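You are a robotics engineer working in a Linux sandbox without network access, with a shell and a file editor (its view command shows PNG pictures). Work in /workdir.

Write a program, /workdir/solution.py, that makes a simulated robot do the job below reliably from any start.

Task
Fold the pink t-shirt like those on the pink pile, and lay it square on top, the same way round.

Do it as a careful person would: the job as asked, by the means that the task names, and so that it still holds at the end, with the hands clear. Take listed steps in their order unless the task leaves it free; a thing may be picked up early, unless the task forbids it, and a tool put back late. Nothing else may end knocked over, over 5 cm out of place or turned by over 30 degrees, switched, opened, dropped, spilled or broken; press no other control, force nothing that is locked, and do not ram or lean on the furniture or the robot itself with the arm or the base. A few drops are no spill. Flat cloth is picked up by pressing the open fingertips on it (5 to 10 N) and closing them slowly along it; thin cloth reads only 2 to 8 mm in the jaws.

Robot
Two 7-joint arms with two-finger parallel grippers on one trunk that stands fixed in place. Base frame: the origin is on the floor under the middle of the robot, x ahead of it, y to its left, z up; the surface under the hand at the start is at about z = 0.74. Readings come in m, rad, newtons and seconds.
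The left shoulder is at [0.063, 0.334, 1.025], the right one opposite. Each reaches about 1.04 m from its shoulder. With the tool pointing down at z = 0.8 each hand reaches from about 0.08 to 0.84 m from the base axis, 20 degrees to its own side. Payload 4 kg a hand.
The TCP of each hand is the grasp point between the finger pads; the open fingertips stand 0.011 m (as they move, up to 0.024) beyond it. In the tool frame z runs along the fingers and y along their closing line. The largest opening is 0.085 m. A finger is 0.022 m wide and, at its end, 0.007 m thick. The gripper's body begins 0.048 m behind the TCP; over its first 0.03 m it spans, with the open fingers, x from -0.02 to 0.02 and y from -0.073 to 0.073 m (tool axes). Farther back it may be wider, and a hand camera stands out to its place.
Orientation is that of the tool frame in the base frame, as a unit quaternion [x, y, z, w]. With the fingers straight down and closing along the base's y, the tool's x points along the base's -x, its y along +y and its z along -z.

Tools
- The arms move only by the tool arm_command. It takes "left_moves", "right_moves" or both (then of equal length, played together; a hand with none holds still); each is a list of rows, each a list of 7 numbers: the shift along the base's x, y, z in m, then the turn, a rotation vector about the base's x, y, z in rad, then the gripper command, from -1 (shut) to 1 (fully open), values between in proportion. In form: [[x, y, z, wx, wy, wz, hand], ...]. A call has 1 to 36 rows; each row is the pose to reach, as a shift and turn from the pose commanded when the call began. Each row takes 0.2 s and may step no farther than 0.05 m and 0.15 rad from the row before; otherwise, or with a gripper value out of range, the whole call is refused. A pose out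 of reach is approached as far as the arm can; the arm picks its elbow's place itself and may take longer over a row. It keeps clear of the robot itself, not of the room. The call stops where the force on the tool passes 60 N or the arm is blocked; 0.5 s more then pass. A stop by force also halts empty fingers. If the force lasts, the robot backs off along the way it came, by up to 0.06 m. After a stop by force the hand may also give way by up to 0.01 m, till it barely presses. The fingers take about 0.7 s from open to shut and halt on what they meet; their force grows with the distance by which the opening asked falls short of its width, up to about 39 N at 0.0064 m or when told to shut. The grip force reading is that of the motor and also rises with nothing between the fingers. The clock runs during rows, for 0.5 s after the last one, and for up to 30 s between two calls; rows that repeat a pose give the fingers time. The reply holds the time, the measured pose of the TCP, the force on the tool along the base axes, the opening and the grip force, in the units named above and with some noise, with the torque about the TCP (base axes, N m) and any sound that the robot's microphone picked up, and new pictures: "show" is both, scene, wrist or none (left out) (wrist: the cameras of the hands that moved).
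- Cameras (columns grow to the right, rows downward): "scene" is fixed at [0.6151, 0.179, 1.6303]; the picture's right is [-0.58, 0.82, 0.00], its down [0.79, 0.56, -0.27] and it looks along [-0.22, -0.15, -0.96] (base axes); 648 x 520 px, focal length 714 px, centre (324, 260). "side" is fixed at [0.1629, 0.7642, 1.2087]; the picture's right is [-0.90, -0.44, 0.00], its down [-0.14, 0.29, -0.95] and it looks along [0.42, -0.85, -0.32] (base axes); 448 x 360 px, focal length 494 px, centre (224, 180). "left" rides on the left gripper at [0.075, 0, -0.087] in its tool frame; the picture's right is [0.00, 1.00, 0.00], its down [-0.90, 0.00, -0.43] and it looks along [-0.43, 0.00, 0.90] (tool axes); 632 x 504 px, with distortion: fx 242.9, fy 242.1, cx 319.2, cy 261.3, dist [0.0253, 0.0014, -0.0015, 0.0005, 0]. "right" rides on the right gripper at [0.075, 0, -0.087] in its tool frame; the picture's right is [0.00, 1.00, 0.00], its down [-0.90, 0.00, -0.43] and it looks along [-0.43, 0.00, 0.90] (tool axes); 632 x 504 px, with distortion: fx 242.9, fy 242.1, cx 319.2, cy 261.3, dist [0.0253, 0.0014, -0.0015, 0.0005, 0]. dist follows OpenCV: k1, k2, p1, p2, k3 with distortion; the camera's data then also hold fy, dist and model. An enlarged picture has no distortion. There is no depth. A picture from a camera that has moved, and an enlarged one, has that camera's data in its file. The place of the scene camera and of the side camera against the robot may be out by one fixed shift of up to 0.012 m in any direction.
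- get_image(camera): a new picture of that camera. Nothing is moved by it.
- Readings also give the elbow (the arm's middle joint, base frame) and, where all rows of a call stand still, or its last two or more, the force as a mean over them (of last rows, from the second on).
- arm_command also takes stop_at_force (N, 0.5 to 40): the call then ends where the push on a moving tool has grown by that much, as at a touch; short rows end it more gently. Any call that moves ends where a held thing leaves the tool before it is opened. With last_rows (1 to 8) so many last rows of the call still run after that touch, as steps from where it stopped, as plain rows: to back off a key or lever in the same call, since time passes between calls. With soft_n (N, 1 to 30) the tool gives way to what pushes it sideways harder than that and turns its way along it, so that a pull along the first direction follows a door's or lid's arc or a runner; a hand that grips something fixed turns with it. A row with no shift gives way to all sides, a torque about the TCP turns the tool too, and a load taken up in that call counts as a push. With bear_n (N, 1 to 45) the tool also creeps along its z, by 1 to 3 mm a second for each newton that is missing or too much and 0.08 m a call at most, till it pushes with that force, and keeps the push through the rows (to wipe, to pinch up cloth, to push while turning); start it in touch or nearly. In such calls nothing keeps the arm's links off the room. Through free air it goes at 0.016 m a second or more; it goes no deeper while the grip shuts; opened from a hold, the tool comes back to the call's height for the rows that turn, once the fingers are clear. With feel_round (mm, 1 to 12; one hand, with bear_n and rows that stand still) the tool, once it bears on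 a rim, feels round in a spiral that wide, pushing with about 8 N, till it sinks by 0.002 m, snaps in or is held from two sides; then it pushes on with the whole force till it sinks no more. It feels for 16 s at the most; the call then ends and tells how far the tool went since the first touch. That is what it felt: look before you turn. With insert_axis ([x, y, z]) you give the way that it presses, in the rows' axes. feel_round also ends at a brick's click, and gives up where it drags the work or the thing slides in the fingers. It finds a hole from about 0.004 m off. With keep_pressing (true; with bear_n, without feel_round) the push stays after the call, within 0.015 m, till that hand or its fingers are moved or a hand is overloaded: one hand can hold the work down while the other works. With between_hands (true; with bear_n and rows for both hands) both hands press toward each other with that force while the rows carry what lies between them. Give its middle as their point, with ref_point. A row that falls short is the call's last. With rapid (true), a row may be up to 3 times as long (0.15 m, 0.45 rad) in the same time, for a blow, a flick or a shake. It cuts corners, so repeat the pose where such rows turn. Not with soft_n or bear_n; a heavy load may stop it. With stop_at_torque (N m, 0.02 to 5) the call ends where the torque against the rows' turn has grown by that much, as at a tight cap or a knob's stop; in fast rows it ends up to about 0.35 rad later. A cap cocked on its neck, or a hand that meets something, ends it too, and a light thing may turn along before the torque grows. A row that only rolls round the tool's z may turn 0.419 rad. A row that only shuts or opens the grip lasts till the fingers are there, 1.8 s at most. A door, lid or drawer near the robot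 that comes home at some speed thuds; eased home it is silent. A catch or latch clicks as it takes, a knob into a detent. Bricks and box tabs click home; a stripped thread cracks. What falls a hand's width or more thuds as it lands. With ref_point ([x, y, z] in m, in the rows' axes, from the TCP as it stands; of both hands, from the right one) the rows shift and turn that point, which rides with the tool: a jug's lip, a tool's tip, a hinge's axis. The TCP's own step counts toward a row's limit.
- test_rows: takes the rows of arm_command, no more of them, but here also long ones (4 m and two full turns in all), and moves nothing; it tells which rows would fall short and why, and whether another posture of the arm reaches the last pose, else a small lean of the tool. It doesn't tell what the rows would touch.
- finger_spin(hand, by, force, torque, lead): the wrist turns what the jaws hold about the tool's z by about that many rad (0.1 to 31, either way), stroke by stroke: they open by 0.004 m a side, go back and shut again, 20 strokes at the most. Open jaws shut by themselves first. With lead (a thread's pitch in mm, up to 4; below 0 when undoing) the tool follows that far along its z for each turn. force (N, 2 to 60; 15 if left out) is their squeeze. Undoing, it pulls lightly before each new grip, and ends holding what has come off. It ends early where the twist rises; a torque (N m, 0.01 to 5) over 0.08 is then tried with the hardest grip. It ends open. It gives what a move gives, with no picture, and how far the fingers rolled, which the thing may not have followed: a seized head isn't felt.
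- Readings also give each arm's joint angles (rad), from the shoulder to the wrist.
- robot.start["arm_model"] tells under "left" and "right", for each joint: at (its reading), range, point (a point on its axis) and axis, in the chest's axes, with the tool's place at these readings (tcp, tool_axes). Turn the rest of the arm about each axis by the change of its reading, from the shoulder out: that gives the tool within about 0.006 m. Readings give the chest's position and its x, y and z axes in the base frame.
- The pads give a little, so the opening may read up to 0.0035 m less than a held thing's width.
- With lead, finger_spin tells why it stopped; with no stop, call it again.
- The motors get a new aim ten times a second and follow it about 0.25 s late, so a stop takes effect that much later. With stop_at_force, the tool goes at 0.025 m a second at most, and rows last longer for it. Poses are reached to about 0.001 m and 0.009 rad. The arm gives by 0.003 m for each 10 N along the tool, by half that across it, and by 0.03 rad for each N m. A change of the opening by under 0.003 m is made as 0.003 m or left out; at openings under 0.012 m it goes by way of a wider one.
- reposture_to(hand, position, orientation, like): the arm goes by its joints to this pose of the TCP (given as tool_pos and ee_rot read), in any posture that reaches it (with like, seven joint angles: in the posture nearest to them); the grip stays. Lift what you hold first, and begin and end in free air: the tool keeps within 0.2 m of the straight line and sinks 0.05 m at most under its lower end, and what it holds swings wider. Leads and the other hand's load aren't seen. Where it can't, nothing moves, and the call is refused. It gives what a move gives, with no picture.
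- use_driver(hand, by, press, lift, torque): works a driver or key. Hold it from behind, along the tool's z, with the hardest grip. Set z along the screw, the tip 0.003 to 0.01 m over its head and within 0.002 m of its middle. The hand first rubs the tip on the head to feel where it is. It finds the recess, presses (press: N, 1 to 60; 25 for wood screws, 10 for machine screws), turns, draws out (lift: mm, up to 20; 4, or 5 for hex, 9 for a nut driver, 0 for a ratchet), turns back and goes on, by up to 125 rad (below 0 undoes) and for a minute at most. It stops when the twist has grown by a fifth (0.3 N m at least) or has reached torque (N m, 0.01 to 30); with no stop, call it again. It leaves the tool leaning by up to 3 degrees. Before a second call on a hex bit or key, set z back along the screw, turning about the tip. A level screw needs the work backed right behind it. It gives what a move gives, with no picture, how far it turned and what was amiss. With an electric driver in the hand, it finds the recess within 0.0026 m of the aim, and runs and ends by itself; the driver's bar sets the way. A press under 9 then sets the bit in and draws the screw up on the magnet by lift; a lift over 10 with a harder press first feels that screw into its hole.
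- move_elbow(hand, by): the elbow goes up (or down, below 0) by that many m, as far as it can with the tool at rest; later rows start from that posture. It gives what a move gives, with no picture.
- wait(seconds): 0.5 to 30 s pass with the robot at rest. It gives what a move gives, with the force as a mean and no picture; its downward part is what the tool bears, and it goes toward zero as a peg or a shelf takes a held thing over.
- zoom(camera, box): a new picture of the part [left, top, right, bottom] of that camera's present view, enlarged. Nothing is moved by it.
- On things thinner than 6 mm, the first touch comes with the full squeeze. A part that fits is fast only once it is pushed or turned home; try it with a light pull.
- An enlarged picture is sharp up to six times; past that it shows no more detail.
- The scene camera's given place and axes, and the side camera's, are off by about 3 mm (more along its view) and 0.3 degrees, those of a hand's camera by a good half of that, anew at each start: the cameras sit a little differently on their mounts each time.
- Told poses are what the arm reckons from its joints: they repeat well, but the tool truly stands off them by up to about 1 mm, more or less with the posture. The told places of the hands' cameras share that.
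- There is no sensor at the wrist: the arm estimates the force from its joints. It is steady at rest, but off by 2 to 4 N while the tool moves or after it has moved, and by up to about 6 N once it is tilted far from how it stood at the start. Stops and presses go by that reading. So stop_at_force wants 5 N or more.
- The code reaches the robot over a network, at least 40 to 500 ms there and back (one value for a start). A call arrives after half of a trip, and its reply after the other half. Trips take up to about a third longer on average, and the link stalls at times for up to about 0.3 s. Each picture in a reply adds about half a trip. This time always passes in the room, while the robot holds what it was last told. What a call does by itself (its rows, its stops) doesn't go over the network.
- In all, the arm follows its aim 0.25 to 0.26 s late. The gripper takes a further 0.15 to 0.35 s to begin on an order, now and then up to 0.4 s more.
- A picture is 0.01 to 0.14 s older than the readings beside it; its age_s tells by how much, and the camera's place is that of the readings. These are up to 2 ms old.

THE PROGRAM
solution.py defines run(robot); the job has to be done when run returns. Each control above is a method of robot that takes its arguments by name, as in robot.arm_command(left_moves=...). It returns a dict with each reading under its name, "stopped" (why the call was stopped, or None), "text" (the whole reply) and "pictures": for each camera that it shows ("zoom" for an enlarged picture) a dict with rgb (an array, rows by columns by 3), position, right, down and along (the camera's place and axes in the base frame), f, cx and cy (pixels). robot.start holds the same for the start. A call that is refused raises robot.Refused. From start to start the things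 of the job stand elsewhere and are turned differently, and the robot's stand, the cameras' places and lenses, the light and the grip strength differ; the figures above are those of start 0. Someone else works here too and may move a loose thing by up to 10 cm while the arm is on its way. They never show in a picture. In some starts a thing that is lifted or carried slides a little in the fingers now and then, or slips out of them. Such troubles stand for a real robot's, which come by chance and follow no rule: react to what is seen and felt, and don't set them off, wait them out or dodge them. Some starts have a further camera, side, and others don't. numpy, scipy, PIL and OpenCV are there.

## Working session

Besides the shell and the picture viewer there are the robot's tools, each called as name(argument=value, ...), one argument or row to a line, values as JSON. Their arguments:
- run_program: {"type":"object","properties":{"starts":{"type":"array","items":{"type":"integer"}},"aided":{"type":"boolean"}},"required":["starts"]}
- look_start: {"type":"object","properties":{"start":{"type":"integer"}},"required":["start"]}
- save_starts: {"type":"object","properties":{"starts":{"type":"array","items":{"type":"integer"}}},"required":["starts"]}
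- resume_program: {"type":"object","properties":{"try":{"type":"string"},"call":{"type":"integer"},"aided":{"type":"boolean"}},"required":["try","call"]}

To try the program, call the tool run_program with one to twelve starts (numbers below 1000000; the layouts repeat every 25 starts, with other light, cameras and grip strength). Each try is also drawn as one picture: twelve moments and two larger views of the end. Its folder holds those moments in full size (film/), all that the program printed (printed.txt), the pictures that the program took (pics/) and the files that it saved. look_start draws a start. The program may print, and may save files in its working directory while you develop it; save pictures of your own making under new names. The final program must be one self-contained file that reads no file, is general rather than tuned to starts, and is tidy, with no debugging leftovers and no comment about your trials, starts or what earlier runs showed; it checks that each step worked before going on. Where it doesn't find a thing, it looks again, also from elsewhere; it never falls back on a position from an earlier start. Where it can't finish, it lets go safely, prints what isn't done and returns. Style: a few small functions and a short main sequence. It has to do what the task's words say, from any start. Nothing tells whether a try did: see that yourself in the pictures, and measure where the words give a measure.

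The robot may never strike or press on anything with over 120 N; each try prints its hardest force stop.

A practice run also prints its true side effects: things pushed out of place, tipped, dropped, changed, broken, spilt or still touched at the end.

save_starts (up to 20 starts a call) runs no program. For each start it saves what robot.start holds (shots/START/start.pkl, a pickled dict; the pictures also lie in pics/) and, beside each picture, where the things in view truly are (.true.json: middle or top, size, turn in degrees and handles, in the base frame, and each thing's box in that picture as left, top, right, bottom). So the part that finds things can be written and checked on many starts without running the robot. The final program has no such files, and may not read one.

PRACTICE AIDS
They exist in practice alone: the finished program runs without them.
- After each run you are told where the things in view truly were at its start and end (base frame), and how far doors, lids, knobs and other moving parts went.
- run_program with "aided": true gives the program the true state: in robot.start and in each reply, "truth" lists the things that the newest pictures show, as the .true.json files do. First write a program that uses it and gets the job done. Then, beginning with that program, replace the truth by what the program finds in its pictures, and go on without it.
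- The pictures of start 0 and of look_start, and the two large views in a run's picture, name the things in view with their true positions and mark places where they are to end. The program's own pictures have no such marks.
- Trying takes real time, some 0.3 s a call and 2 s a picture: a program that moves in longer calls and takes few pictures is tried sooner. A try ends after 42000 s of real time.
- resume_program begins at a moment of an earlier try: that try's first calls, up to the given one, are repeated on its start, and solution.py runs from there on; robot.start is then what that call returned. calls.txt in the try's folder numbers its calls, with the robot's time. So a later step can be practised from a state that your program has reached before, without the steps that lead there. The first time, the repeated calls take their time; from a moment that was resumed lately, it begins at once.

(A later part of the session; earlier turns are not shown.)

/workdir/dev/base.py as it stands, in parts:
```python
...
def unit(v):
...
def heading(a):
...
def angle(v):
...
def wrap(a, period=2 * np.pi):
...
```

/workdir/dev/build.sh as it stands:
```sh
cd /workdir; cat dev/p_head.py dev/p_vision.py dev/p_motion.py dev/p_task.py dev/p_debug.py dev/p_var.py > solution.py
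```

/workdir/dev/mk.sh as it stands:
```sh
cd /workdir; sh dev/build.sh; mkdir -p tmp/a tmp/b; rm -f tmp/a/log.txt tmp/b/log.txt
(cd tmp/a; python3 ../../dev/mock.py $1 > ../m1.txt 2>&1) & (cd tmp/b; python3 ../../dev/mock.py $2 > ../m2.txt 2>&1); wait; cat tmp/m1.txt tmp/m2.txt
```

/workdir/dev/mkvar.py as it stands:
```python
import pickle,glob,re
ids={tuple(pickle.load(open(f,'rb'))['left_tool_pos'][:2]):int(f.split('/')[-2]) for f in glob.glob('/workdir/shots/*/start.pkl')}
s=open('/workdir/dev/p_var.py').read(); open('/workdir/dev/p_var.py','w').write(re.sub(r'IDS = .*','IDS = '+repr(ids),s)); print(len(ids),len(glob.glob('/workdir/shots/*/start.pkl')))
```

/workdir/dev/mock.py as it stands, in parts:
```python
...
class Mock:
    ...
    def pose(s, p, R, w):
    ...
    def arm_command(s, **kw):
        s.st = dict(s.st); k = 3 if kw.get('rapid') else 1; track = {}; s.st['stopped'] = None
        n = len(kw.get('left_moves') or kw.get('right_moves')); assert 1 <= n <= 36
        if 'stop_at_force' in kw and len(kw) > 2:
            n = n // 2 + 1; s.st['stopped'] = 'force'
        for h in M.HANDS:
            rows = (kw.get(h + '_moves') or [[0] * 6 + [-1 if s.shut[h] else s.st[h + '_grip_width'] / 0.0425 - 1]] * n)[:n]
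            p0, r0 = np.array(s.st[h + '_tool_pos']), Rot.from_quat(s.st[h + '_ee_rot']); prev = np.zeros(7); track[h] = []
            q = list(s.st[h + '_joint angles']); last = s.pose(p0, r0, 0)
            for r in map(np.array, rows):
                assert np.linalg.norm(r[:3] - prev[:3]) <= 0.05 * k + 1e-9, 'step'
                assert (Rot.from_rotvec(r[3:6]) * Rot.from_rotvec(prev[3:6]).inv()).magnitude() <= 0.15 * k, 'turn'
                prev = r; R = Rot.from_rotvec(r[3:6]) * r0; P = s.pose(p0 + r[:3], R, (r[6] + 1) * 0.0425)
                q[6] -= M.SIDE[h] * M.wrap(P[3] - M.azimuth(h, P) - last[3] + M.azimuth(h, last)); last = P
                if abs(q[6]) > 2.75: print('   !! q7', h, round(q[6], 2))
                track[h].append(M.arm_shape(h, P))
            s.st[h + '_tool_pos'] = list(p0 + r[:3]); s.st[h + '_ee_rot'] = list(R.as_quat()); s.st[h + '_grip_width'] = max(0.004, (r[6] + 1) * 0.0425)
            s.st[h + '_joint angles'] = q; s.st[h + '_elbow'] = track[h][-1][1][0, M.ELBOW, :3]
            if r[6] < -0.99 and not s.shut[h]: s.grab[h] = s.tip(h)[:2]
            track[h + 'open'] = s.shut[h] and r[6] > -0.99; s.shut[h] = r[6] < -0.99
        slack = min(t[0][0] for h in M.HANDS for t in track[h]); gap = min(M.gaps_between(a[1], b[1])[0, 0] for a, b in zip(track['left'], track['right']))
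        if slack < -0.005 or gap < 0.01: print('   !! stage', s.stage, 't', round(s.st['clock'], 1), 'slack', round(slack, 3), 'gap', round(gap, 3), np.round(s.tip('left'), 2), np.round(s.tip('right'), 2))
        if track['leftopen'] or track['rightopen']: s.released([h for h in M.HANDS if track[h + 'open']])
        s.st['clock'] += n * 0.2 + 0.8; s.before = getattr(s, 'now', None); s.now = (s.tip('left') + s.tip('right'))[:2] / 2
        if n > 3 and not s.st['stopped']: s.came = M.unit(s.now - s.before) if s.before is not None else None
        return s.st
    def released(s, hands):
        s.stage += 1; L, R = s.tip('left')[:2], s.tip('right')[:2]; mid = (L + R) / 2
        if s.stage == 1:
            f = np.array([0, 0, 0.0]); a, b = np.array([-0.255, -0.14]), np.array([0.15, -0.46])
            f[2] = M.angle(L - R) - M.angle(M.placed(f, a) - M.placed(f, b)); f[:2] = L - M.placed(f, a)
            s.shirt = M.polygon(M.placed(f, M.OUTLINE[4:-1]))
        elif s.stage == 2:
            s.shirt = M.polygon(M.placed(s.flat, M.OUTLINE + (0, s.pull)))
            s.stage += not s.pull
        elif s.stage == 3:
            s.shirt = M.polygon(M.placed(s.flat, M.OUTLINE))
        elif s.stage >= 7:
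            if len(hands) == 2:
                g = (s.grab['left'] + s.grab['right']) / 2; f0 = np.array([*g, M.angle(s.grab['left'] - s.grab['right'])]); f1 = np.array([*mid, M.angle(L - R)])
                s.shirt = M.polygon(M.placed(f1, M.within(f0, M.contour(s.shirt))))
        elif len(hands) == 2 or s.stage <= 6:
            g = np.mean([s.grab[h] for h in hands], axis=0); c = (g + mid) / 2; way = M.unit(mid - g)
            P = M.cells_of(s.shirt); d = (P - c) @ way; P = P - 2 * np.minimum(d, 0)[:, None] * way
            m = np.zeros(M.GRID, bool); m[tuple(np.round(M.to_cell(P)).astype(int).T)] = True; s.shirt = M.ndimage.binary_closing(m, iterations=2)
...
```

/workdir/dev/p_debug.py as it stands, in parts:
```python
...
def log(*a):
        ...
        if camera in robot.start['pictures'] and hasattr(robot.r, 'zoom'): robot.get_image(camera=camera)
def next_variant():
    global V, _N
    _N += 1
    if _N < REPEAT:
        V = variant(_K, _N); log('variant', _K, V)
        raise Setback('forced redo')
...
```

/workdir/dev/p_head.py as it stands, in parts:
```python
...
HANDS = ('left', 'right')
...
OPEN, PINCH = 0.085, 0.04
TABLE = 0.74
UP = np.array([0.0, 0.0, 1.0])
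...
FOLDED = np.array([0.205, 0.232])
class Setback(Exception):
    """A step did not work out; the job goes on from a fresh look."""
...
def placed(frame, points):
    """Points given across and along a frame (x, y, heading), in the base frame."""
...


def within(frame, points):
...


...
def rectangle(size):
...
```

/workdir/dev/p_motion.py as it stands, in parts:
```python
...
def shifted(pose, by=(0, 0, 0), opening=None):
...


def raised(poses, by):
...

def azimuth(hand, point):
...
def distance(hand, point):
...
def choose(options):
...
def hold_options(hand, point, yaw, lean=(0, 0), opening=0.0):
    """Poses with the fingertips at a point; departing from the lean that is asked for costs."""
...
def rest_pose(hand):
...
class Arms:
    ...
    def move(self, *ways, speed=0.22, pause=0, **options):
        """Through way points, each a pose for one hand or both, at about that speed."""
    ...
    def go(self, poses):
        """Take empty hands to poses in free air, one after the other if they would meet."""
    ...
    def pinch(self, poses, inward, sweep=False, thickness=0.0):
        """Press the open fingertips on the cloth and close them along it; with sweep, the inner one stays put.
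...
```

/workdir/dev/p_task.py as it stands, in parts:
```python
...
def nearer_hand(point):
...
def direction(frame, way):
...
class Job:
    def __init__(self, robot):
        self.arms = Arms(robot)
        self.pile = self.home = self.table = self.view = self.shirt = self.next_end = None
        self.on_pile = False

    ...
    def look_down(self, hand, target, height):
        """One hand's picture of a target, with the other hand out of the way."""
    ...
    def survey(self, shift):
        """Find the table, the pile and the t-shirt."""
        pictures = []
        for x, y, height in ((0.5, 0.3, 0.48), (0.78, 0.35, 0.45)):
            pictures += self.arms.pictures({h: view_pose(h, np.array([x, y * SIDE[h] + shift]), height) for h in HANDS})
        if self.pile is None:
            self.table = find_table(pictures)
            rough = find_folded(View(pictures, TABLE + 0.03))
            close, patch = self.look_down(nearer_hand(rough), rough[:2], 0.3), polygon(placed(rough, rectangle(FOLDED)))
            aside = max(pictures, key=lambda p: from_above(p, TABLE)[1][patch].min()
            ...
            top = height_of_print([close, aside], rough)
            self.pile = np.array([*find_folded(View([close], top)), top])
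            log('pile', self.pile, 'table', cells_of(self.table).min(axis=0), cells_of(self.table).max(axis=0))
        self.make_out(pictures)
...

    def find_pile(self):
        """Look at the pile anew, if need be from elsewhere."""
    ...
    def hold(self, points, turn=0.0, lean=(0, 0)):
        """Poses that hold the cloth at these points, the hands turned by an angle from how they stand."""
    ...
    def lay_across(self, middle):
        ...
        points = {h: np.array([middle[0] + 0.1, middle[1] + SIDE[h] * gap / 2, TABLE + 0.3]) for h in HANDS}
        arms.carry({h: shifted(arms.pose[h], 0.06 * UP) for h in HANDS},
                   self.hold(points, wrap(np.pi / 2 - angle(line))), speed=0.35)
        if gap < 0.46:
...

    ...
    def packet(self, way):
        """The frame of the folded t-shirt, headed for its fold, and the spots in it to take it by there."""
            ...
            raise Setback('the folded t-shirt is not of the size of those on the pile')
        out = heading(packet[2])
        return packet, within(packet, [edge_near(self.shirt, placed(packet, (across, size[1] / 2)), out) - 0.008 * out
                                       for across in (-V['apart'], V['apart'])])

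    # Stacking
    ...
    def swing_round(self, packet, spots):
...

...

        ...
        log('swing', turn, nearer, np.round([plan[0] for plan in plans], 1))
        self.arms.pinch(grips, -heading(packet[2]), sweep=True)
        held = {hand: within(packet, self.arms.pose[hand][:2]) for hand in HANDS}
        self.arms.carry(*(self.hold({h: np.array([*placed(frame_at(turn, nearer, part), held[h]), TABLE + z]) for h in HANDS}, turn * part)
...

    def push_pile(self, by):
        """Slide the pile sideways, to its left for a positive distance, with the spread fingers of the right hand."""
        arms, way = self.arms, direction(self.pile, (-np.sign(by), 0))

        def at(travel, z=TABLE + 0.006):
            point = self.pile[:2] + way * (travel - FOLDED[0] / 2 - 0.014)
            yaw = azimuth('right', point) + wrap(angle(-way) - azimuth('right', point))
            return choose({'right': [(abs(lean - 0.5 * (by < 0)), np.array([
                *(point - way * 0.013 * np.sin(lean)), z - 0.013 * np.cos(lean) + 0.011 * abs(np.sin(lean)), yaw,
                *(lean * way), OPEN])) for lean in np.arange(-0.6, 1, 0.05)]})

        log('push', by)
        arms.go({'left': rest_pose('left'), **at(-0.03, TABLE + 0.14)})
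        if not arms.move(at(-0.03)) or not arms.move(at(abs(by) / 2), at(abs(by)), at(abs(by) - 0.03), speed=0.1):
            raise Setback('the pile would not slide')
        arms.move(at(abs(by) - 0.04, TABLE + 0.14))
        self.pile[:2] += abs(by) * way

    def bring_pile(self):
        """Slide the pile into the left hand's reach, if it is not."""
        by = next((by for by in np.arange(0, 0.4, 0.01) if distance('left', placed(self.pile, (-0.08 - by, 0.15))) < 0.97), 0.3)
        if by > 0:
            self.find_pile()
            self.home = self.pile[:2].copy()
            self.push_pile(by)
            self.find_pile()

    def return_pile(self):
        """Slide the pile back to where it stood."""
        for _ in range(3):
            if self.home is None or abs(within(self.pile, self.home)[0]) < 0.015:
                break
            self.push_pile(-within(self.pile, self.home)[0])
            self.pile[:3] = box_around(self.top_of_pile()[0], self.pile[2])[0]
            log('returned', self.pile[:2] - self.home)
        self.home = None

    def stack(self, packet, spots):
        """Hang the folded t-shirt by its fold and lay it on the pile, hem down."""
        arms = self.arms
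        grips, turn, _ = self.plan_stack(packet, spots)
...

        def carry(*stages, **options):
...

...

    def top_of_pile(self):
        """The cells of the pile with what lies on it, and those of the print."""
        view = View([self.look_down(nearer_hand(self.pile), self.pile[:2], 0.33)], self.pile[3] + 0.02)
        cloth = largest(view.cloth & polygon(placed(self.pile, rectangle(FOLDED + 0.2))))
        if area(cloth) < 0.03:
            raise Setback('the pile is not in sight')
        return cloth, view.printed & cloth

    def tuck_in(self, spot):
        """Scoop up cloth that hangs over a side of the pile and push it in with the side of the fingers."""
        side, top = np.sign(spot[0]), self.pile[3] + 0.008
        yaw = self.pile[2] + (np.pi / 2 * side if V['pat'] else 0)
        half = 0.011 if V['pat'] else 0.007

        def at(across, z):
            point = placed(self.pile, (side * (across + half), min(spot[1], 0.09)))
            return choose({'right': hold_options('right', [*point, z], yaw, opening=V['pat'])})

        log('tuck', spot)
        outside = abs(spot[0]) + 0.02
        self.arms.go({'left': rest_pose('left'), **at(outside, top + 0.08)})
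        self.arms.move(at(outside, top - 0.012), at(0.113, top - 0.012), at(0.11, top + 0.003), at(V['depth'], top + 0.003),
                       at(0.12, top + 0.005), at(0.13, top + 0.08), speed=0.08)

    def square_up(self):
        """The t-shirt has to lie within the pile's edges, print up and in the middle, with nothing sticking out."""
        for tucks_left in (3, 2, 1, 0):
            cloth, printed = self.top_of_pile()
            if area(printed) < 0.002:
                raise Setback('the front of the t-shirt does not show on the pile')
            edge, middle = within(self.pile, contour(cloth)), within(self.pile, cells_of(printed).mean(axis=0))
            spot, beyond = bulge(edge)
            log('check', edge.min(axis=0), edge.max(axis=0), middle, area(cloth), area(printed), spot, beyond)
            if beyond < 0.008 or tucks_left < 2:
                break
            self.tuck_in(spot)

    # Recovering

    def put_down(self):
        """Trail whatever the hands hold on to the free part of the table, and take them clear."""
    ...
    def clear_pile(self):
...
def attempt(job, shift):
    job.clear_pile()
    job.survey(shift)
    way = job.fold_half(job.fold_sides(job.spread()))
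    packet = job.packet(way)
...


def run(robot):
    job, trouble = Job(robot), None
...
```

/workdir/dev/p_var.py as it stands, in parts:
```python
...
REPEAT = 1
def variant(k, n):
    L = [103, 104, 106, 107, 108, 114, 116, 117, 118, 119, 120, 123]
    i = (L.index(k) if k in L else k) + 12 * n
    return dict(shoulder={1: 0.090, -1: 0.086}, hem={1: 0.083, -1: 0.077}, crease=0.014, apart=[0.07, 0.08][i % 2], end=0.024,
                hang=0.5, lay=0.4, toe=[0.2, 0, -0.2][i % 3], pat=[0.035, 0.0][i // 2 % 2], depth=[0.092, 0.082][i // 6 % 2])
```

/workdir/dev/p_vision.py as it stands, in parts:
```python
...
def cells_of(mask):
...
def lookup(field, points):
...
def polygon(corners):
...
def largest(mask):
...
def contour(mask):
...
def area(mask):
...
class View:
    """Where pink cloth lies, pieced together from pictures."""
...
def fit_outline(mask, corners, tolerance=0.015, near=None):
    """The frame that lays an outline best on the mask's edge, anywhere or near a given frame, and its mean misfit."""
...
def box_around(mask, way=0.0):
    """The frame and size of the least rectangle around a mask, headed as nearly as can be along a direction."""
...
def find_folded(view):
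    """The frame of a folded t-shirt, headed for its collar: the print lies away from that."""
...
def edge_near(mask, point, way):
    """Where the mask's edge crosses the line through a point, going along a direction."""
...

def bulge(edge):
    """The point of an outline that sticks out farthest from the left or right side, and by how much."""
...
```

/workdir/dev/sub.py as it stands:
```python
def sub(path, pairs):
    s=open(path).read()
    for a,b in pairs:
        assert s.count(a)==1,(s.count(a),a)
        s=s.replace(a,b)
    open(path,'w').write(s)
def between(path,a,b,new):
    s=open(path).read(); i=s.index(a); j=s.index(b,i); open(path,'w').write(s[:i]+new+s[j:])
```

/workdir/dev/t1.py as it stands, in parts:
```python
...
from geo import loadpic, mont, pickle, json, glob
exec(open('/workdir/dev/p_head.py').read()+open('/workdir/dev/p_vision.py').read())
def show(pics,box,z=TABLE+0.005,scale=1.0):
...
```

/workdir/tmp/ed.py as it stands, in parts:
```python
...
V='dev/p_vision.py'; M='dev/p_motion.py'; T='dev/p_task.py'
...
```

```bash
cd /workdir/dev && python3 - <<'EOF'
from sub import *
sub('p_vision.py',[("def bulge(edge):",'''def fit_print(printed, motif, way):
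    """The frame, headed about that way, in which the points of a motif cover a print best."""
    middle, soft = cells_of(printed).mean(axis=0), ndimage.gaussian_filter(printed.astype(float), 1.5)
    frames = [np.array([*placed(np.array([*middle, turn]), -motif.mean(axis=0)), turn])
              for turn in way + np.arange(-0.6, 0.6, 0.01)]
    return max(frames, key=lambda frame: lookup(soft, placed(frame, motif)).mean())


def bulge(edge):''')])
sub('p_task.py',[
("self.pile = self.home = self.table =","self.pile = self.home = self.motif = self.table ="),
("""            self.pile = np.array([*find_folded(View([close], top)), top])
""","""            view = View([close], top)
            self.pile = np.array([*find_folded(view), top])
            self.motif = within(self.pile, cells_of(view.printed & polygon(placed(self.pile, rectangle(FOLDED)))))
            keep('pile', close, top, self.pile)
"""),
("""        out = heading(packet[2])
        return packet, within(packet, [edge_near(self.shirt, placed(packet, (across, size[1] / 2)), out) - 0.008 * out
                                       for across in (-V['apart'], V['apart'])])
""","""        across, along = within(packet, cells_of(self.shirt)).T
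        end = across[along > size[1] / 2 - 0.04]
        return packet, np.array([(at, along[np.abs(across - at) < 0.025].max() - 0.008)
                                 for at in (end.min() + 0.013, end.max() - 0.013)])
"""),
("""        arms.pinch(grips, -heading(packet[2]), sweep=True)
        grips = dict(arms.pose)""","""        arms.pinch(grips, -heading(packet[2]), sweep=True, thickness=0.0048)
        grips = dict(arms.pose)"""),
("""        arms.carry({h: shifted(arms.pose[h], 0.06 * UP) for h in HANDS},
                   self.hold(points""","""        arms.carry(raised(arms.pose, 0.06), self.hold(points"""),
])
between('p_task.py',"    def push_pile(","    def stack(",'''    def push_pile(self, by):
        """Slide the pile by a shift that runs roughly across it, with the spread fingers of the right hand."""
        arms, way, length = self.arms, unit(by), np.linalg.norm(by)
        side = np.sign(within(self.pile, self.pile[:2] - by)[0])
        inward = direction(self.pile, (-side, 0))

        def at(travel, z=TABLE + 0.006):
            point = self.pile[:2] + way * (travel - (FOLDED[0] / 2 + 0.014) / (way @ inward))
            yaw = azimuth('right', point) + wrap(angle(-inward) - azimuth('right', point))
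            return choose({'right': [(abs(lean - 0.5 * (side < 0)), np.array([
                *(point - inward * 0.013 * np.sin(lean)), z - 0.013 * np.cos(lean) + 0.011 * abs(np.sin(lean)), yaw,
                *(lean * inward), OPEN])) for lean in np.arange(-0.6, 1, 0.05)]})

        log('push', by)
        arms.go({'left': rest_pose('left'), **at(-0.03, TABLE + 0.14)})
        if not arms.move(at(-0.03)) or not arms.move(at(length / 2), at(length), at(length - 0.03), speed=0.1):
            raise Setback('the pile would not slide')
        arms.move(at(length - 0.04, TABLE + 0.14))
        self.pile[:2] += by

    def pushable(self, way):
        """The direction nearest to a heading in which the pile can be pushed from one of its sides."""
        askew = wrap(way - self.pile[2] - np.pi / 2, np.pi)
        return heading(way - askew + np.clip(askew, -0.4, 0.4))

    def bring_pile(self):
        """Slide the pile into the left hand's reach, if it is not."""
        way, corner = self.pushable(1.8), placed(self.pile, (-0.08, 0.15))
        by = next((by for by in np.arange(0, 0.4, 0.01) if distance('left', corner + by * way) < 0.97), 0.4)
        if by > 0:
            self.find_pile()
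            self.home = self.pile[:2].copy()
            self.push_pile((by + 0.02) * way)
            self.find_pile()

    def return_pile(self):
        """Slide the pile back to where it stood."""
        for _ in range(3 if self.home is not None else 0):
            way = self.pushable(angle(self.home - self.pile[:2]))
            by = (self.home - self.pile[:2]) @ way
            if by < 0.015:
                break
            self.push_pile(by * way)
            self.pile[:3] = box_around(self.top_of_pile()[0], self.pile[2])[0]
            log('returned', self.pile[:2] - self.home)
        self.home = None

''')
between('p_task.py',"    def top_of_pile(","    # Recovering",'''    def top_of_pile(self):
        """The cells of the pile with what lies on it, and those of the print."""
        picture = self.look_down(nearer_hand(self.pile), self.pile[:2], 0.33)
        view = View([picture], self.pile[3] + 0.02)
        keep('top', picture, self.pile[3] + 0.02, self.pile)
        cloth = largest(view.cloth & polygon(placed(self.pile, rectangle(FOLDED + 0.2))))
        if area(cloth) < 0.03:
            raise Setback('the pile is not in sight')
        return cloth, view.printed & cloth

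    def tuck_in(self, spot):
        """Scoop up cloth that hangs over a side of the pile and push it in with the shut fingers."""
        side, top = np.sign(spot[0]), self.pile[3] + 0.008

        def at(across, z):
            point = placed(self.pile, (side * (across + 0.007), min(spot[1], 0.09)))
            return choose({'right': hold_options('right', [*point, z], self.pile[2])})

        log('tuck', spot)
        outside = abs(spot[0]) + 0.02
        self.arms.go({'left': rest_pose('left'), **at(outside, top + 0.08)})
        self.arms.move(at(outside, top - 0.012), at(0.113, top - 0.012), at(0.11, top + 0.003), at(0.086, top + 0.003),
                       at(0.12, top + 0.005), at(0.13, top + 0.08), speed=0.08)

    def square_up(self):
        """See that the t-shirt lies within the pile's edges with its collar in the middle; tuck in what sticks out."""
        for tucks_left in (2, 1, 0):
            cloth, printed = self.top_of_pile()
            if printed.sum() < len(self.motif) / 2:
                raise Setback('the front of the t-shirt does not show on the pile')
            front = fit_print(printed, self.motif, self.pile[2])
            collar = within(self.pile, placed(front, (0, FOLDED[1] / 2)))
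            edge = within(self.pile, contour(cloth))
            spot, beyond = bulge(edge)
            log('check', edge.min(axis=0), edge.max(axis=0), collar, front[2] - self.pile[2], area(cloth), printed.sum() / len(self.motif), spot, beyond)
            if abs(collar[0]) > 0.025:
                raise Setback('the collar is not in the middle')
            if beyond < 0.01 or not tucks_left:
                break
            self.tuck_in(spot)
        if beyond > 0.015 or np.any(np.ptp(edge, axis=0) > FOLDED + 0.027) or np.any(np.abs(edge) > FOLDED / 2 + 0.025):
            raise Setback('the t-shirt sticks out over the pile')

''')
sub('p_debug.py',[("def next_variant():",'''_kept = []
def keep(name, picture, z, frame):
    u, v = np.meshgrid(np.arange(-0.17, 0.17, 0.001), np.arange(0.17, -0.17, -0.001))
    P = np.dstack([placed(frame, np.dstack([u, v])), np.full(u.shape, z)]) - picture['position']
    x, y, d = np.moveaxis(P @ np.array([picture['right'], picture['down'], picture['along']]).T, -1, 0); x, y = x / d, y / d
    k = 1 + (x * x + y * y) * picture['dist'][0]
    rgb = cv2.remap(picture['rgb'], (picture['cx'] + picture['f'] * x * k).astype(np.float32), (picture['cy'] + picture['fy'] * y * k).astype(np.float32), cv2.INTER_CUBIC)
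    _kept.append(name); cv2.imwrite(f'k{len(_kept):02d}_{name}.jpg', rgb[..., ::-1])
def next_variant():''')])
between('p_var.py',"def variant(k, n):","hang=0.5",'''def variant(k, n):
    L = [206, 208, 223, 218, 216, 220, 221, 210, 224, 202, 209, 222]
    i = (L.index(k) if k in L else k) + 12 * n
    w = [0.004, 0.0][i // 2 % 3 == 2]
    return dict(shoulder={1: 0.090 + w / 2, -1: 0.086 + w / 2}, hem={1: 0.083 + w, -1: 0.077 + w}, crease=0.017, end=0.016,
                ''')
s=open('p_var.py').read(); s=s[:s.index('hang=0.5')]+"hang=0.5, lay=0.4, toe=[0.2, 0.35][i % 2], press=[7, 9][i // 6 % 2])\n"; open('p_var.py','w').write(s)
EOF
cat p_var.py | tail -8
```

```text
IDS = {(0.5338, 0.0995): 3, (0.435, 0.1491): 108, (0.4836, 0.2478): 106, (0.5295, 0.2715): 23, (0.4306, 0.1614): 8, (0.4823, 0.2499): 5, (0.4729, 0.3679): 17, (0.5061, 0.1993): 26, (0.5335, -0.1028): 21, (0.4651, 0.28): 9, (0.4931, 0.2289): 2, (0.4671, 0.2776): 11, (0.4922, 0.3687): 25, (0.4987, 0.3811): 13, (0.4836, 0.2482): 6, (0.4521, 0.3018): 14, (0.4659, 0.4202): 19, (0.4603, 0.2898): 119, (0.4133, 0.202): 24, (0.5357, -0.0914): 104, (0.4608, 0.2876): 117, (0.4532, 0.0788): 118, (0.5401, 0.0607): 103, (0.4857, 0.3967): 120, (0.4319, 0.4541): 7, (0.4891, 0.3925): 0, (0.5037, 0.2056): 116, (0.4379, 0.1388): 22, (0.4941, 0.4456): 20, (0.4804, 0.2543): 10, (0.4988, 0.2161): 123, (0.376, 0.013): 18, (0.4237, 0.1788): 15, (0.4195, 0.3467): 12, (0.4679, 0.459): 107, (0.484, 0.2472): 16, (0.5155, 0.3577): 114, (0.3743, -0.0362): 4, (0.5042, 0.2035): 1}
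REPEAT = 1
def variant(k, n):
    L = [206, 208, 223, 218, 216, 220, 221, 210, 224, 202, 209, 222]
    i = (L.index(k) if k in L else k) + 12 * n
    w = [0.004, 0.0][i // 2 % 3 == 2]
    return dict(shoulder={1: 0.090 + w / 2, -1: 0.086 + w / 2}, hem={1: 0.083 + w, -1: 0.077 + w}, crease=0.017, end=0.016,
                hang=0.5, lay=0.4, toe=[0.2, 0.35][i % 2], press=[7, 9][i // 6 % 2])
```

save_starts(
  starts=[206,208,223,218,216,220,221,210,224,202,209,222],
)

```text
shots/206: start.pkl, pics/000_scene.true.json, pics/000_right.true.json, pics/000_left.true.json, pics/000_side.true.json
shots/208: start.pkl, pics/000_scene.true.json, pics/000_right.true.json, pics/000_left.true.json, pics/000_side.true.json
shots/223: start.pkl, pics/000_scene.true.json, pics/000_right.true.json, pics/000_left.true.json, pics/000_side.true.json
shots/218: start.pkl, pics/000_scene.true.json, pics/000_right.true.json, pics/000_left.true.json, pics/000_side.true.json
shots/216: start.pkl, pics/000_scene.true.json, pics/000_right.true.json, pics/000_left.true.json, pics/000_side.true.json
shots/220: start.pkl, pics/000_scene.true.json, pics/000_right.true.json, pics/000_left.true.json, pics/000_side.true.json
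shots/221: start.pkl, pics/000_scene.true.json, pics/000_right.true.json, pics/000_left.true.json, pics/000_side.true.json
shots/210: start.pkl, pics/000_scene.true.json, pics/000_right.true.json, pics/000_left.true.json, pics/000_side.true.json
shots/224: start.pkl, pics/000_scene.true.json, pics/000_right.true.json, pics/000_left.true.json, pics/000_side.true.json
shots/202: start.pkl, pics/000_scene.true.json, pics/000_right.true.json, pics/000_left.true.json, pics/000_side.true.json
shots/209: start.pkl, pics/000_scene.true.json, pics/000_right.true.json, pics/000_left.true.json, pics/000_side.true.json
shots/222: start.pkl, pics/000_scene.true.json, pics/000_right.true.json, pics/000_left.true.json, pics/000_side.true.json
```

```bash
cd /workdir && python3 dev/mkvar.py && sed -i 's/max(0.004, (r\[6\]/max(0.006, (r[6]/' dev/mock.py && time sh dev/mk.sh "206 218 208" "221 104 216" | grep -v q7; grep -E "^(push|returned|check|swing|costs|packet|pile)" tmp/a/log.txt tmp/b/log.txt | cut -c1-190
```

```text
51 51
== start 206
   !! stage 7 t 141.8 slack -0.031 gap 0.038 [ 0.69 -0.37  1.03] [ 0.65 -0.5   1.03]
Setback: the t-shirt sticks out over the pile
Setback: the end of the hanging t-shirt is not in sight
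Setback: the end of the hanging t-shirt is not in sight
Setback: the end of the hanging t-shirt is not in sight
Not done: the t-shirt does not lie neatly folded on the pile (the end of the hanging t-shirt is not in sight).
   pile err [0.11 0.22] clock 309 stage 12 pics 52 cpu 40
== start 218
   pushed [-0.02267002  0.28911256]
Setback: the t-shirt sticks out over the pile
   pushed [ 0.02304703 -0.28910384]
Setback: the t-shirt would not lie flat
Setback: the t-shirt would not lie flat
Setback: the t-shirt would not lie flat
Not done: the t-shirt does not lie neatly folded on the pile (the t-shirt would not lie flat).
   pile err [0.23 0.03] clock 1420 stage 45 pics 161 cpu 111
== start 208
Setback: the t-shirt sticks out over the pile
Setback: the end of the hanging t-shirt is not in sight
   !! stage 10 t 242.2 slack -0.006 gap 0.255 [ 0.69 -0.11  1.29] [ 0.42 -0.62  1.08]
Setback: the end of the hanging t-shirt is not in sight
Setback: the end of the hanging t-shirt is not in sight
Not done: the t-shirt does not lie neatly folded on the pile (the end of the hanging t-shirt is not in sight).
   pile err [0.22 0.27] clock 311 stage 12 pics 50 cpu 41
== start 221
   pushed [-0.0431684   0.18503105]
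Setback: the t-shirt sticks out over the pile
   pushed [ 0.04351079 -0.18523514]
   pushed [ 0.02339949 -0.0374345 ]
   pushed [ 0.02638672 -0.04240695]
Setback: the t-shirt is not in sight
   !! stage 9 t 267.0 slack 0.019 gap -0.037 [ 0.19 -0.4   1.14] [ 0.42 -0.62  1.08]
Setback: the end of the hanging t-shirt is not in sight
   !! stage 11 t 339.8 slack 0.007 gap -0.018 [ 0.21 -0.39  1.14] [ 0.42 -0.62  1.08]
Setback: the end of the hanging t-shirt is not in sight
Not done: the t-shirt does not lie neatly folded on the pile (the end of the hanging t-shirt is not in sight).
   pile err [-0.08 -0.21] clock 408 stage 13 pics 73 cpu 48
== start 104
   pushed [-0.06361659  0.27267734]
Setback: the t-shirt sticks out over the pile
   pushed [ 0.0639351  -0.27264529]
   !! stage 8 t 195.2 slack -0.006 gap 0.488 [0.42 0.62 1.08] [ 0.67 -0.68  0.88]
Setback: the t-shirt would not lie flat
Setback: the t-shirt would not lie flat
Setback: the t-shirt would not lie flat
Not done: the t-shirt does not lie neatly folded on the pile (the t-shirt would not lie flat).
   pile err [ 0.2  -0.14] clock 1396 stage 45 pics 159 cpu 111
== start 216
   !! stage 7 t 144.8 slack -0.031 gap 0.047 [ 0.64 -0.21  1.03] [ 0.66 -0.33  1.03]
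Setback: the t-shirt sticks out over the pile
Setback: the end of the hanging t-shirt is not in sight
Setback: the end of the hanging t-shirt is not in sight
Setback: the end of the hanging t-shirt is not in sight
Not done: the t-shirt does not lie neatly folded on the pile (the end of the hanging t-shirt is not in sight).
   pile err [0.11 0.26] clock 315 stage 12 pics 52 cpu 40
tmp/a/log.txt:pile [0.53, -0.4, -0.262, 0.78] table [0.234, -0.66] [1.038, 0.64]
tmp/a/log.txt:pile [0.53, -0.4, -0.262, 0.78]
tmp/a/log.txt:packet [0.655, 0.017, -3.142] [0.184, 0.252] 0.972
tmp/a/log.txt:swing 1.3 0.12 [5.1, 5.7, 4.9, 4.9, 4.4, 4.6, 2.4, 2.6, 2.9, 2.8, 2.6, 2.3, 3.9, 3.8, 3.8, 5.6, 6.7, 4.9]
tmp/a/log.txt:pile [0.53, -0.4, -0.262, 0.78]
tmp/a/log.txt:packet [0.438, -0.056, -1.842] [0.183, 0.258] 0.952
tmp/a/log.txt:pile [0.53, -0.4, -0.261, 0.78]
tmp/a/log.txt:costs [0.04, 0.32, 0.23, 0.47, 0.61, 0.16] last [1.164, 0.752, -0.556] [1.607, 0.926, 0.456]
tmp/a/log.txt:costs [0.12, 0.0, 0.0, 0.0] last [1.29, 0.359, -0.202] [1.392, 0.471, 0.299]
tmp/a/log.txt:check [-0.099, -0.181] [0.098, 0.115] [-0.0, 0.122] 0.0 0.054 0.905 [-0.097, 0.003] 0.001
tmp/a/log.txt:pile [0.649, -0.594, -0.322, 0.78] table [0.33, -0.86] [1.132, 0.446]
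tmp/a/log.txt:packet [0.743, -0.002, -3.142] [0.186, 0.252] 0.972
tmp/a/log.txt:pile [0.649, -0.594, -0.317, 0.78]
tmp/a/log.txt:push [-0.023, 0.289]
tmp/a/log.txt:pile [0.626, -0.305, -0.314, 0.78]
tmp/a/log.txt:swing -1.3 0.12 [5.7, 5.2, 5.2, 4.8, 4.3, 4.4, 4.5, 3.1, 2.7, 5.2, 4.6, 4.9, 6.3, 5.5, 6.4, 8.8, 6.9, 6.9]
tmp/a/log.txt:pile [0.626, -0.305, -0.311, 0.78]
tmp/a/log.txt:packet [0.528, 0.07, 1.845] [0.182, 0.258] 0.958
tmp/a/log.txt:pile [0.626, -0.305, -0.31, 0.78]
tmp/a/log.txt:costs [0.12, 0.6, 0.15, 0.02, 0.01, 0.28] last [-2.557, 0.373, -1.306] [-1.778, 1.191, -0.179]
tmp/a/log.txt:costs [0.12, 0.0, 0.0, 0.0] last [-2.006, 0.146, -0.692] [-1.921, 0.313, -0.316]
tmp/a/log.txt:check [-0.1, -0.212] [0.097, 0.115] [0.001, 0.122] -0.02 0.056 0.902 [-0.098, 0.003] 0.001
tmp/a/log.txt:push [0.023, -0.289]
tmp/a/log.txt:returned [0.001, -0.001]
tmp/a/log.txt:pile [0.635, -0.353, -0.122, 0.78] table [0.38, -0.704] [1.138, 0.598]
tmp/a/log.txt:pile [0.635, -0.353, -0.121, 0.78]
tmp/a/log.txt:packet [0.793, 0.057, -3.142] [0.188, 0.252] 0.957
tmp/a/log.txt:swing 1.6 0.12 [6.3, 5.2, 6.0, 5.3, 5.1, 5.3, 5.6, 4.7, 3.8, 5.2, 3.7, 3.4, 5.7, 4.7, 3.1, 6.9, 5.9, 5.4]
tmp/a/log.txt:packet [0.573, -0.044, -1.541] [0.182, 0.258] 0.954
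tmp/a/log.txt:pile [0.635, -0.353, -0.124, 0.78]
tmp/a/log.txt:costs [0.08, 0.24, 0.19, 0.18, 0.17, 0.44] last [1.354, 1.059, -0.319] [2.129, 0.755, 1.111]
tmp/a/log.txt:costs [0.24, 0.2, 0.21, 0.17] last [1.574, 0.809, 0.235] [1.753, 0.744, 0.681]
tmp/a/log.txt:check [-0.099, -0.177] [0.098, 0.115] [0.0, 0.122] 0.0 0.054 0.895 [-0.097, 0.005] 0.002
tmp/b/log.txt:pile [0.4, -0.796, 0.159, 0.78] table [0.186, -1.1] [0.856, 0.198]
tmp/b/log.txt:packet [0.623, -0.117, -2.971] [0.184, 0.255] 0.962
tmp/b/log.txt:pile [0.4, -0.796, 0.157, 0.78]
tmp/b/log.txt:push [-0.043, 0.185]
tmp/b/log.txt:pile [0.356, -0.611, 0.158, 0.78]
tmp/b/log.txt:swing -1.9 0 [4.3, 5.9, 5.8, 4.8, 6.8, 6.5, 6.6, 8.1, 8.8, 38.3, 14.1, 13.8, 21.7, 17.2, 12.7, 42.7, 31.3, 7.1]
tmp/b/log.txt:packet [0.507, -0.004, 1.418] [0.181, 0.26] 0.956
tmp/b/log.txt:pile [0.356, -0.611, 0.157, 0.78]
tmp/b/log.txt:costs [0.04, 0.08, 0.01, 0.02, 0.01, 0.24] last [-1.855, 1.004, -0.687] [-1.291, 1.031, 0.412]
tmp/b/log.txt:costs [0.16, 0.23, 0.56, 1.56] last [-1.414, 0.187, -1.185] [-1.414, 0.0, -0.0]
tmp/b/log.txt:check [-0.095, -0.217] [0.101, 0.113] [0.003, 0.121] 0.0 0.06 0.905 [-0.094, 0.002] 0.001
tmp/b/log.txt:push [0.044, -0.185]
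tmp/b/log.txt:returned [-0.055, 0.018]
tmp/b/log.txt:push [0.023, -0.037]
tmp/b/log.txt:returned [-0.087, 0.005]
tmp/b/log.txt:push [0.026, -0.042]
tmp/b/log.txt:returned [-0.059, -0.041]
tmp/b/log.txt:pile [0.338, -0.83, 0.159, 0.78]
tmp/b/log.txt:pile [0.616, -0.763, 0.175, 0.78] table [0.33, -1.1] [1.132, 0.146]
tmp/b/log.txt:packet [0.744, -0.162, -3.142] [0.186, 0.254] 0.966
tmp/b/log.txt:pile [0.616, -0.763, 0.175, 0.78]
tmp/b/log.txt:push [-0.064, 0.273]
tmp/b/log.txt:pile [0.552, -0.49, 0.175, 0.78]
tmp/b/log.txt:swing -1.9 0.12 [3.0, 2.2, 2.1, 2.4, 2.2, 2.3, 3.5, 3.4, 3.7, 10.7, 11.1, 14.0, 15.2, 11.6, 12.5, 21.3, 14.4, 15.7]
tmp/b/log.txt:packet [0.528, -0.031, 1.249] [0.184, 0.261] 0.942
tmp/b/log.txt:pile [0.552, -0.49, 0.171, 0.78]
tmp/b/log.txt:costs [0.04, 0.08, 0.01, 0.02, 0.01, 0.12] last [-1.706, 0.775, -0.645] [-1.315, 0.739, 0.354]
tmp/b/log.txt:costs [0.04, 0.0, 0.0, 0.0] last [-1.503, 0.447, -0.443] [-1.399, 0.394, 0.068]
tmp/b/log.txt:check [-0.097, -0.217] [0.1, 0.115] [0.002, 0.122] 0.0 0.057 0.894 [-0.095, 0.003] 0.001
tmp/b/log.txt:push [0.064, -0.273]
tmp/b/log.txt:returned [0.0, -0.0]
tmp/b/log.txt:pile [0.533, -0.358, 0.366, 0.78] table [0.232, -0.654] [1.036, 0.646]
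tmp/b/log.txt:pile [0.533, -0.358, 0.367, 0.78]
tmp/b/log.txt:packet [0.654, 0.094, -3.142] [0.186, 0.254] 0.93
tmp/b/log.txt:swing 1.6 0.06 [6.1, 6.8, 5.7, 6.4, 6.4, 6.4, 5.0, 5.9, 7.3, 4.8, 4.4, 4.0, 4.2, 3.6, 3.8, 5.4, 4.9, 3.9]
tmp/b/log.txt:pile [0.533, -0.358, 0.367, 0.78]
tmp/b/log.txt:packet [0.493, -0.009, -1.543] [0.182, 0.26] 0.926
tmp/b/log.txt:pile [0.533, -0.358, 0.367, 0.78]
tmp/b/log.txt:costs [0.04, 0.2, 0.63, 0.02, 0.01, 0.28] last [-1.314, 0.749, -0.06] [2.181, 0.143, 1.217]
tmp/b/log.txt:costs [0.16, 0.0, 0.2, 0.2] last [-1.244, 0.442, -0.05] [1.984, 0.058, 1.014]
tmp/b/log.txt:check [-0.097, -0.217] [0.1, 0.115] [0.001, 0.122] 0.0 0.056 0.897 [-0.095, 0.004] 0.001
real	3m19.732s
user	6m4.191s
sys	0m22.441s
```

```bash
cd /workdir/dev && python3 - <<'EOF'
from sub import *
sub('p_task.py',[
("way, corner = self.pushable(1.8), placed","way, corner = self.pushable(angle((0.52, -0.3) - self.pile[:2])), placed"),
("            self.home = self.pile[:2].copy()\n","            self.home = self.pile[:2].copy() if self.home is None else self.home\n"),
("""            self.pile[:3] = box_around(self.top_of_pile()[0], self.pile[2])[0]
""","""            frame = fit_outline(self.top_of_pile()[0], rectangle(FOLDED), 0.02)[0]
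            self.pile[:3] = *frame[:2], self.pile[2] + wrap(frame[2] - self.pile[2], np.pi / 2)
"""),
("""    job.clear_pile()
""","""    job.clear_pile()
    job.return_pile()
"""),
])
s=open('p_task.py').read(); s=s[:s.index('def run(robot):')]+'''def trouble_in(robot, step, *arguments):
    """Runs a step; returns what went wrong in it, if anything."""
    try:
        return step(*arguments)
    except (Setback, robot.Refused) as setback:
        print('Setback:', setback)
        log('setback', setback)
        return setback


def run(robot):
    job = Job(robot)
    for shift in (0, 0.1, -0.1, 0):
        trouble = trouble_in(robot, attempt, job, shift)
        trouble_in(robot, job.put_down)
        if not trouble or job.arms.reply['clock'] > 1200:
            break
    if trouble_in(robot, job.return_pile):
        print('Not done: the pile is not back where it stood.')
    trouble_in(robot, job.put_down)
    print(f'Not done: {trouble}.' if trouble else 'The t-shirt lies folded on the pile.')
'''
open('p_task.py','w').write(s)
sub('mock.py',[("""                s.shirt = M.polygon(M.placed(f1, M.within(f0, M.contour(s.shirt))))
""","""                s.shirt = M.polygon(M.placed(f1, M.within(f0, M.contour(s.shirt))))
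                if s.stage == 8: s.shirt = s.shirt & False
""")])
EOF
cd /workdir; time sh dev/mk.sh "218 209" "221 104" | grep -v q7; grep -E "^(push|returned|check|swing|costs|packet)" tmp/a/log.txt tmp/b/log.txt | cut -c1-190
```

```text
== start 218
   pushed [-0.02267002  0.28911256]
   pushed [ 0.02304703 -0.28910384]
The t-shirt lies folded on the pile.
   pile err [0.23 0.03] clock 204 stage 8 pics 35 cpu 38
== start 209
   !! stage 7 t 138.6 slack -0.036 gap 0.057 [ 0.64 -0.22  1.03] [ 0.64 -0.36  1.03]
The t-shirt lies folded on the pile.
   pile err [0.08 0.29] clock 171 stage 8 pics 27 cpu 32
== start 221
   pushed [0.05654475 0.23324384]
   pushed [-0.05629539 -0.23341727]
The t-shirt lies folded on the pile.
   pile err [-0.02 -0.18] clock 201 stage 8 pics 33 cpu 35
== start 104
   pushed [-0.05877194  0.28398214]
   pushed [ 0.05922711 -0.28414497]
The t-shirt lies folded on the pile.
   pile err [ 0.2  -0.14] clock 195 stage 8 pics 33 cpu 33
tmp/a/log.txt:packet [0.743, -0.002, -3.142] [0.186, 0.252] 0.972
tmp/a/log.txt:push [-0.023, 0.289]
tmp/a/log.txt:swing -1.3 0.12 [5.7, 5.2, 5.2, 4.8, 4.3, 4.4, 4.5, 3.1, 2.7, 5.2, 4.6, 4.9, 6.3, 5.5, 6.4, 8.8, 6.9, 6.9]
tmp/a/log.txt:packet [0.528, 0.07, 1.845] [0.182, 0.258] 0.958
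tmp/a/log.txt:costs [0.12, 0.6, 0.15, 0.02, 0.01, 0.28] last [-2.557, 0.373, -1.306] [-1.778, 1.191, -0.179]
tmp/a/log.txt:costs [0.12, 0.0, 0.0, 0.0] last [-2.006, 0.146, -0.692] [-1.921, 0.313, -0.316]
tmp/a/log.txt:check [-0.1, -0.107] [0.097, 0.115] [0.001, 0.122] -0.02 0.043 0.902 [-0.098, 0.003] 0.001
tmp/a/log.txt:push [0.023, -0.289]
tmp/a/log.txt:returned [-0.001, -0.003]
tmp/a/log.txt:packet [0.753, 0.054, -3.142] [0.19, 0.252] 0.922
tmp/a/log.txt:swing 1.6 0.12 [6.3, 6.3, 5.9, 5.7, 5.3, 5.9, 5.1, 3.7, 3.8, 4.7, 4.1, 3.9, 5.1, 4.2, 3.5, 8.1, 6.6, 6.3]
tmp/a/log.txt:packet [0.532, -0.047, -1.534] [0.182, 0.258] 0.924
tmp/a/log.txt:costs [0.08, 0.16, 0.31, 0.62, 0.01, 0.12] last [1.386, 0.835, 0.013] [2.081, 0.465, 0.957]
tmp/a/log.txt:costs [0.04, 0.0, 0.0, 0.07] last [1.447, 0.408, 0.164] [1.853, 0.25, 0.662]
tmp/a/log.txt:check [-0.097, -0.107] [0.098, 0.114] [0.001, 0.122] 0.0 0.043 0.897 [0.097, 0.004] 0.002
tmp/b/log.txt:packet [0.623, -0.117, -2.971] [0.184, 0.255] 0.962
tmp/b/log.txt:push [0.057, 0.233]
tmp/b/log.txt:swing -1.9 0 [2.9, 4.5, 4.4, 3.4, 5.4, 5.1, 5.2, 6.7, 7.3, 20.6, 11.3, 8.2, 16.5, 10.6, 7.2, 23.2, 17.7, 6.9]
tmp/b/log.txt:packet [0.507, -0.004, 1.418] [0.181, 0.26] 0.956
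tmp/b/log.txt:costs [0.04, 0.08, 0.01, 0.02, 0.01, 0.2] last [-1.805, 0.928, -0.671] [-1.301, 0.934, 0.391]
tmp/b/log.txt:costs [0.08, 0.06, 0.2, 0.24] last [-1.504, 0.356, -0.559] [-1.411, 0.296, 0.048]
tmp/b/log.txt:check [-0.096, -0.108] [0.101, 0.114] [0.002, 0.122] 0.0 0.043 0.909 [-0.094, 0.002] 0.002
tmp/b/log.txt:push [-0.056, -0.233]
tmp/b/log.txt:returned [0.003, -0.002]
tmp/b/log.txt:packet [0.744, -0.162, -3.142] [0.186, 0.254] 0.966
tmp/b/log.txt:push [-0.059, 0.284]
tmp/b/log.txt:swing -1.9 0.12 [3.0, 2.2, 2.1, 2.4, 2.1, 2.3, 3.4, 3.4, 3.7, 10.3, 11.4, 13.5, 15.0, 11.5, 12.5, 21.3, 14.4, 15.4]
tmp/b/log.txt:packet [0.528, -0.031, 1.249] [0.184, 0.261] 0.942
tmp/b/log.txt:costs [0.04, 0.08, 0.01, 0.02, 0.01, 0.12] last [-1.701, 0.778, -0.642] [-1.31, 0.737, 0.357]
tmp/b/log.txt:costs [0.04, 0.0, 0.0, 0.0] last [-1.498, 0.449, -0.441] [-1.395, 0.394, 0.07]
tmp/b/log.txt:check [-0.096, -0.107] [0.1, 0.114] [0.0, 0.122] 0.01 0.043 0.899 [-0.095, 0.003] 0.001
tmp/b/log.txt:push [0.059, -0.284]
tmp/b/log.txt:returned [-0.001, -0.002]
real	1m9.969s
user	2m7.993s
sys	0m8.193s
```

```bash
cd /workdir && sh dev/build.sh
```

```text
(no output)
```

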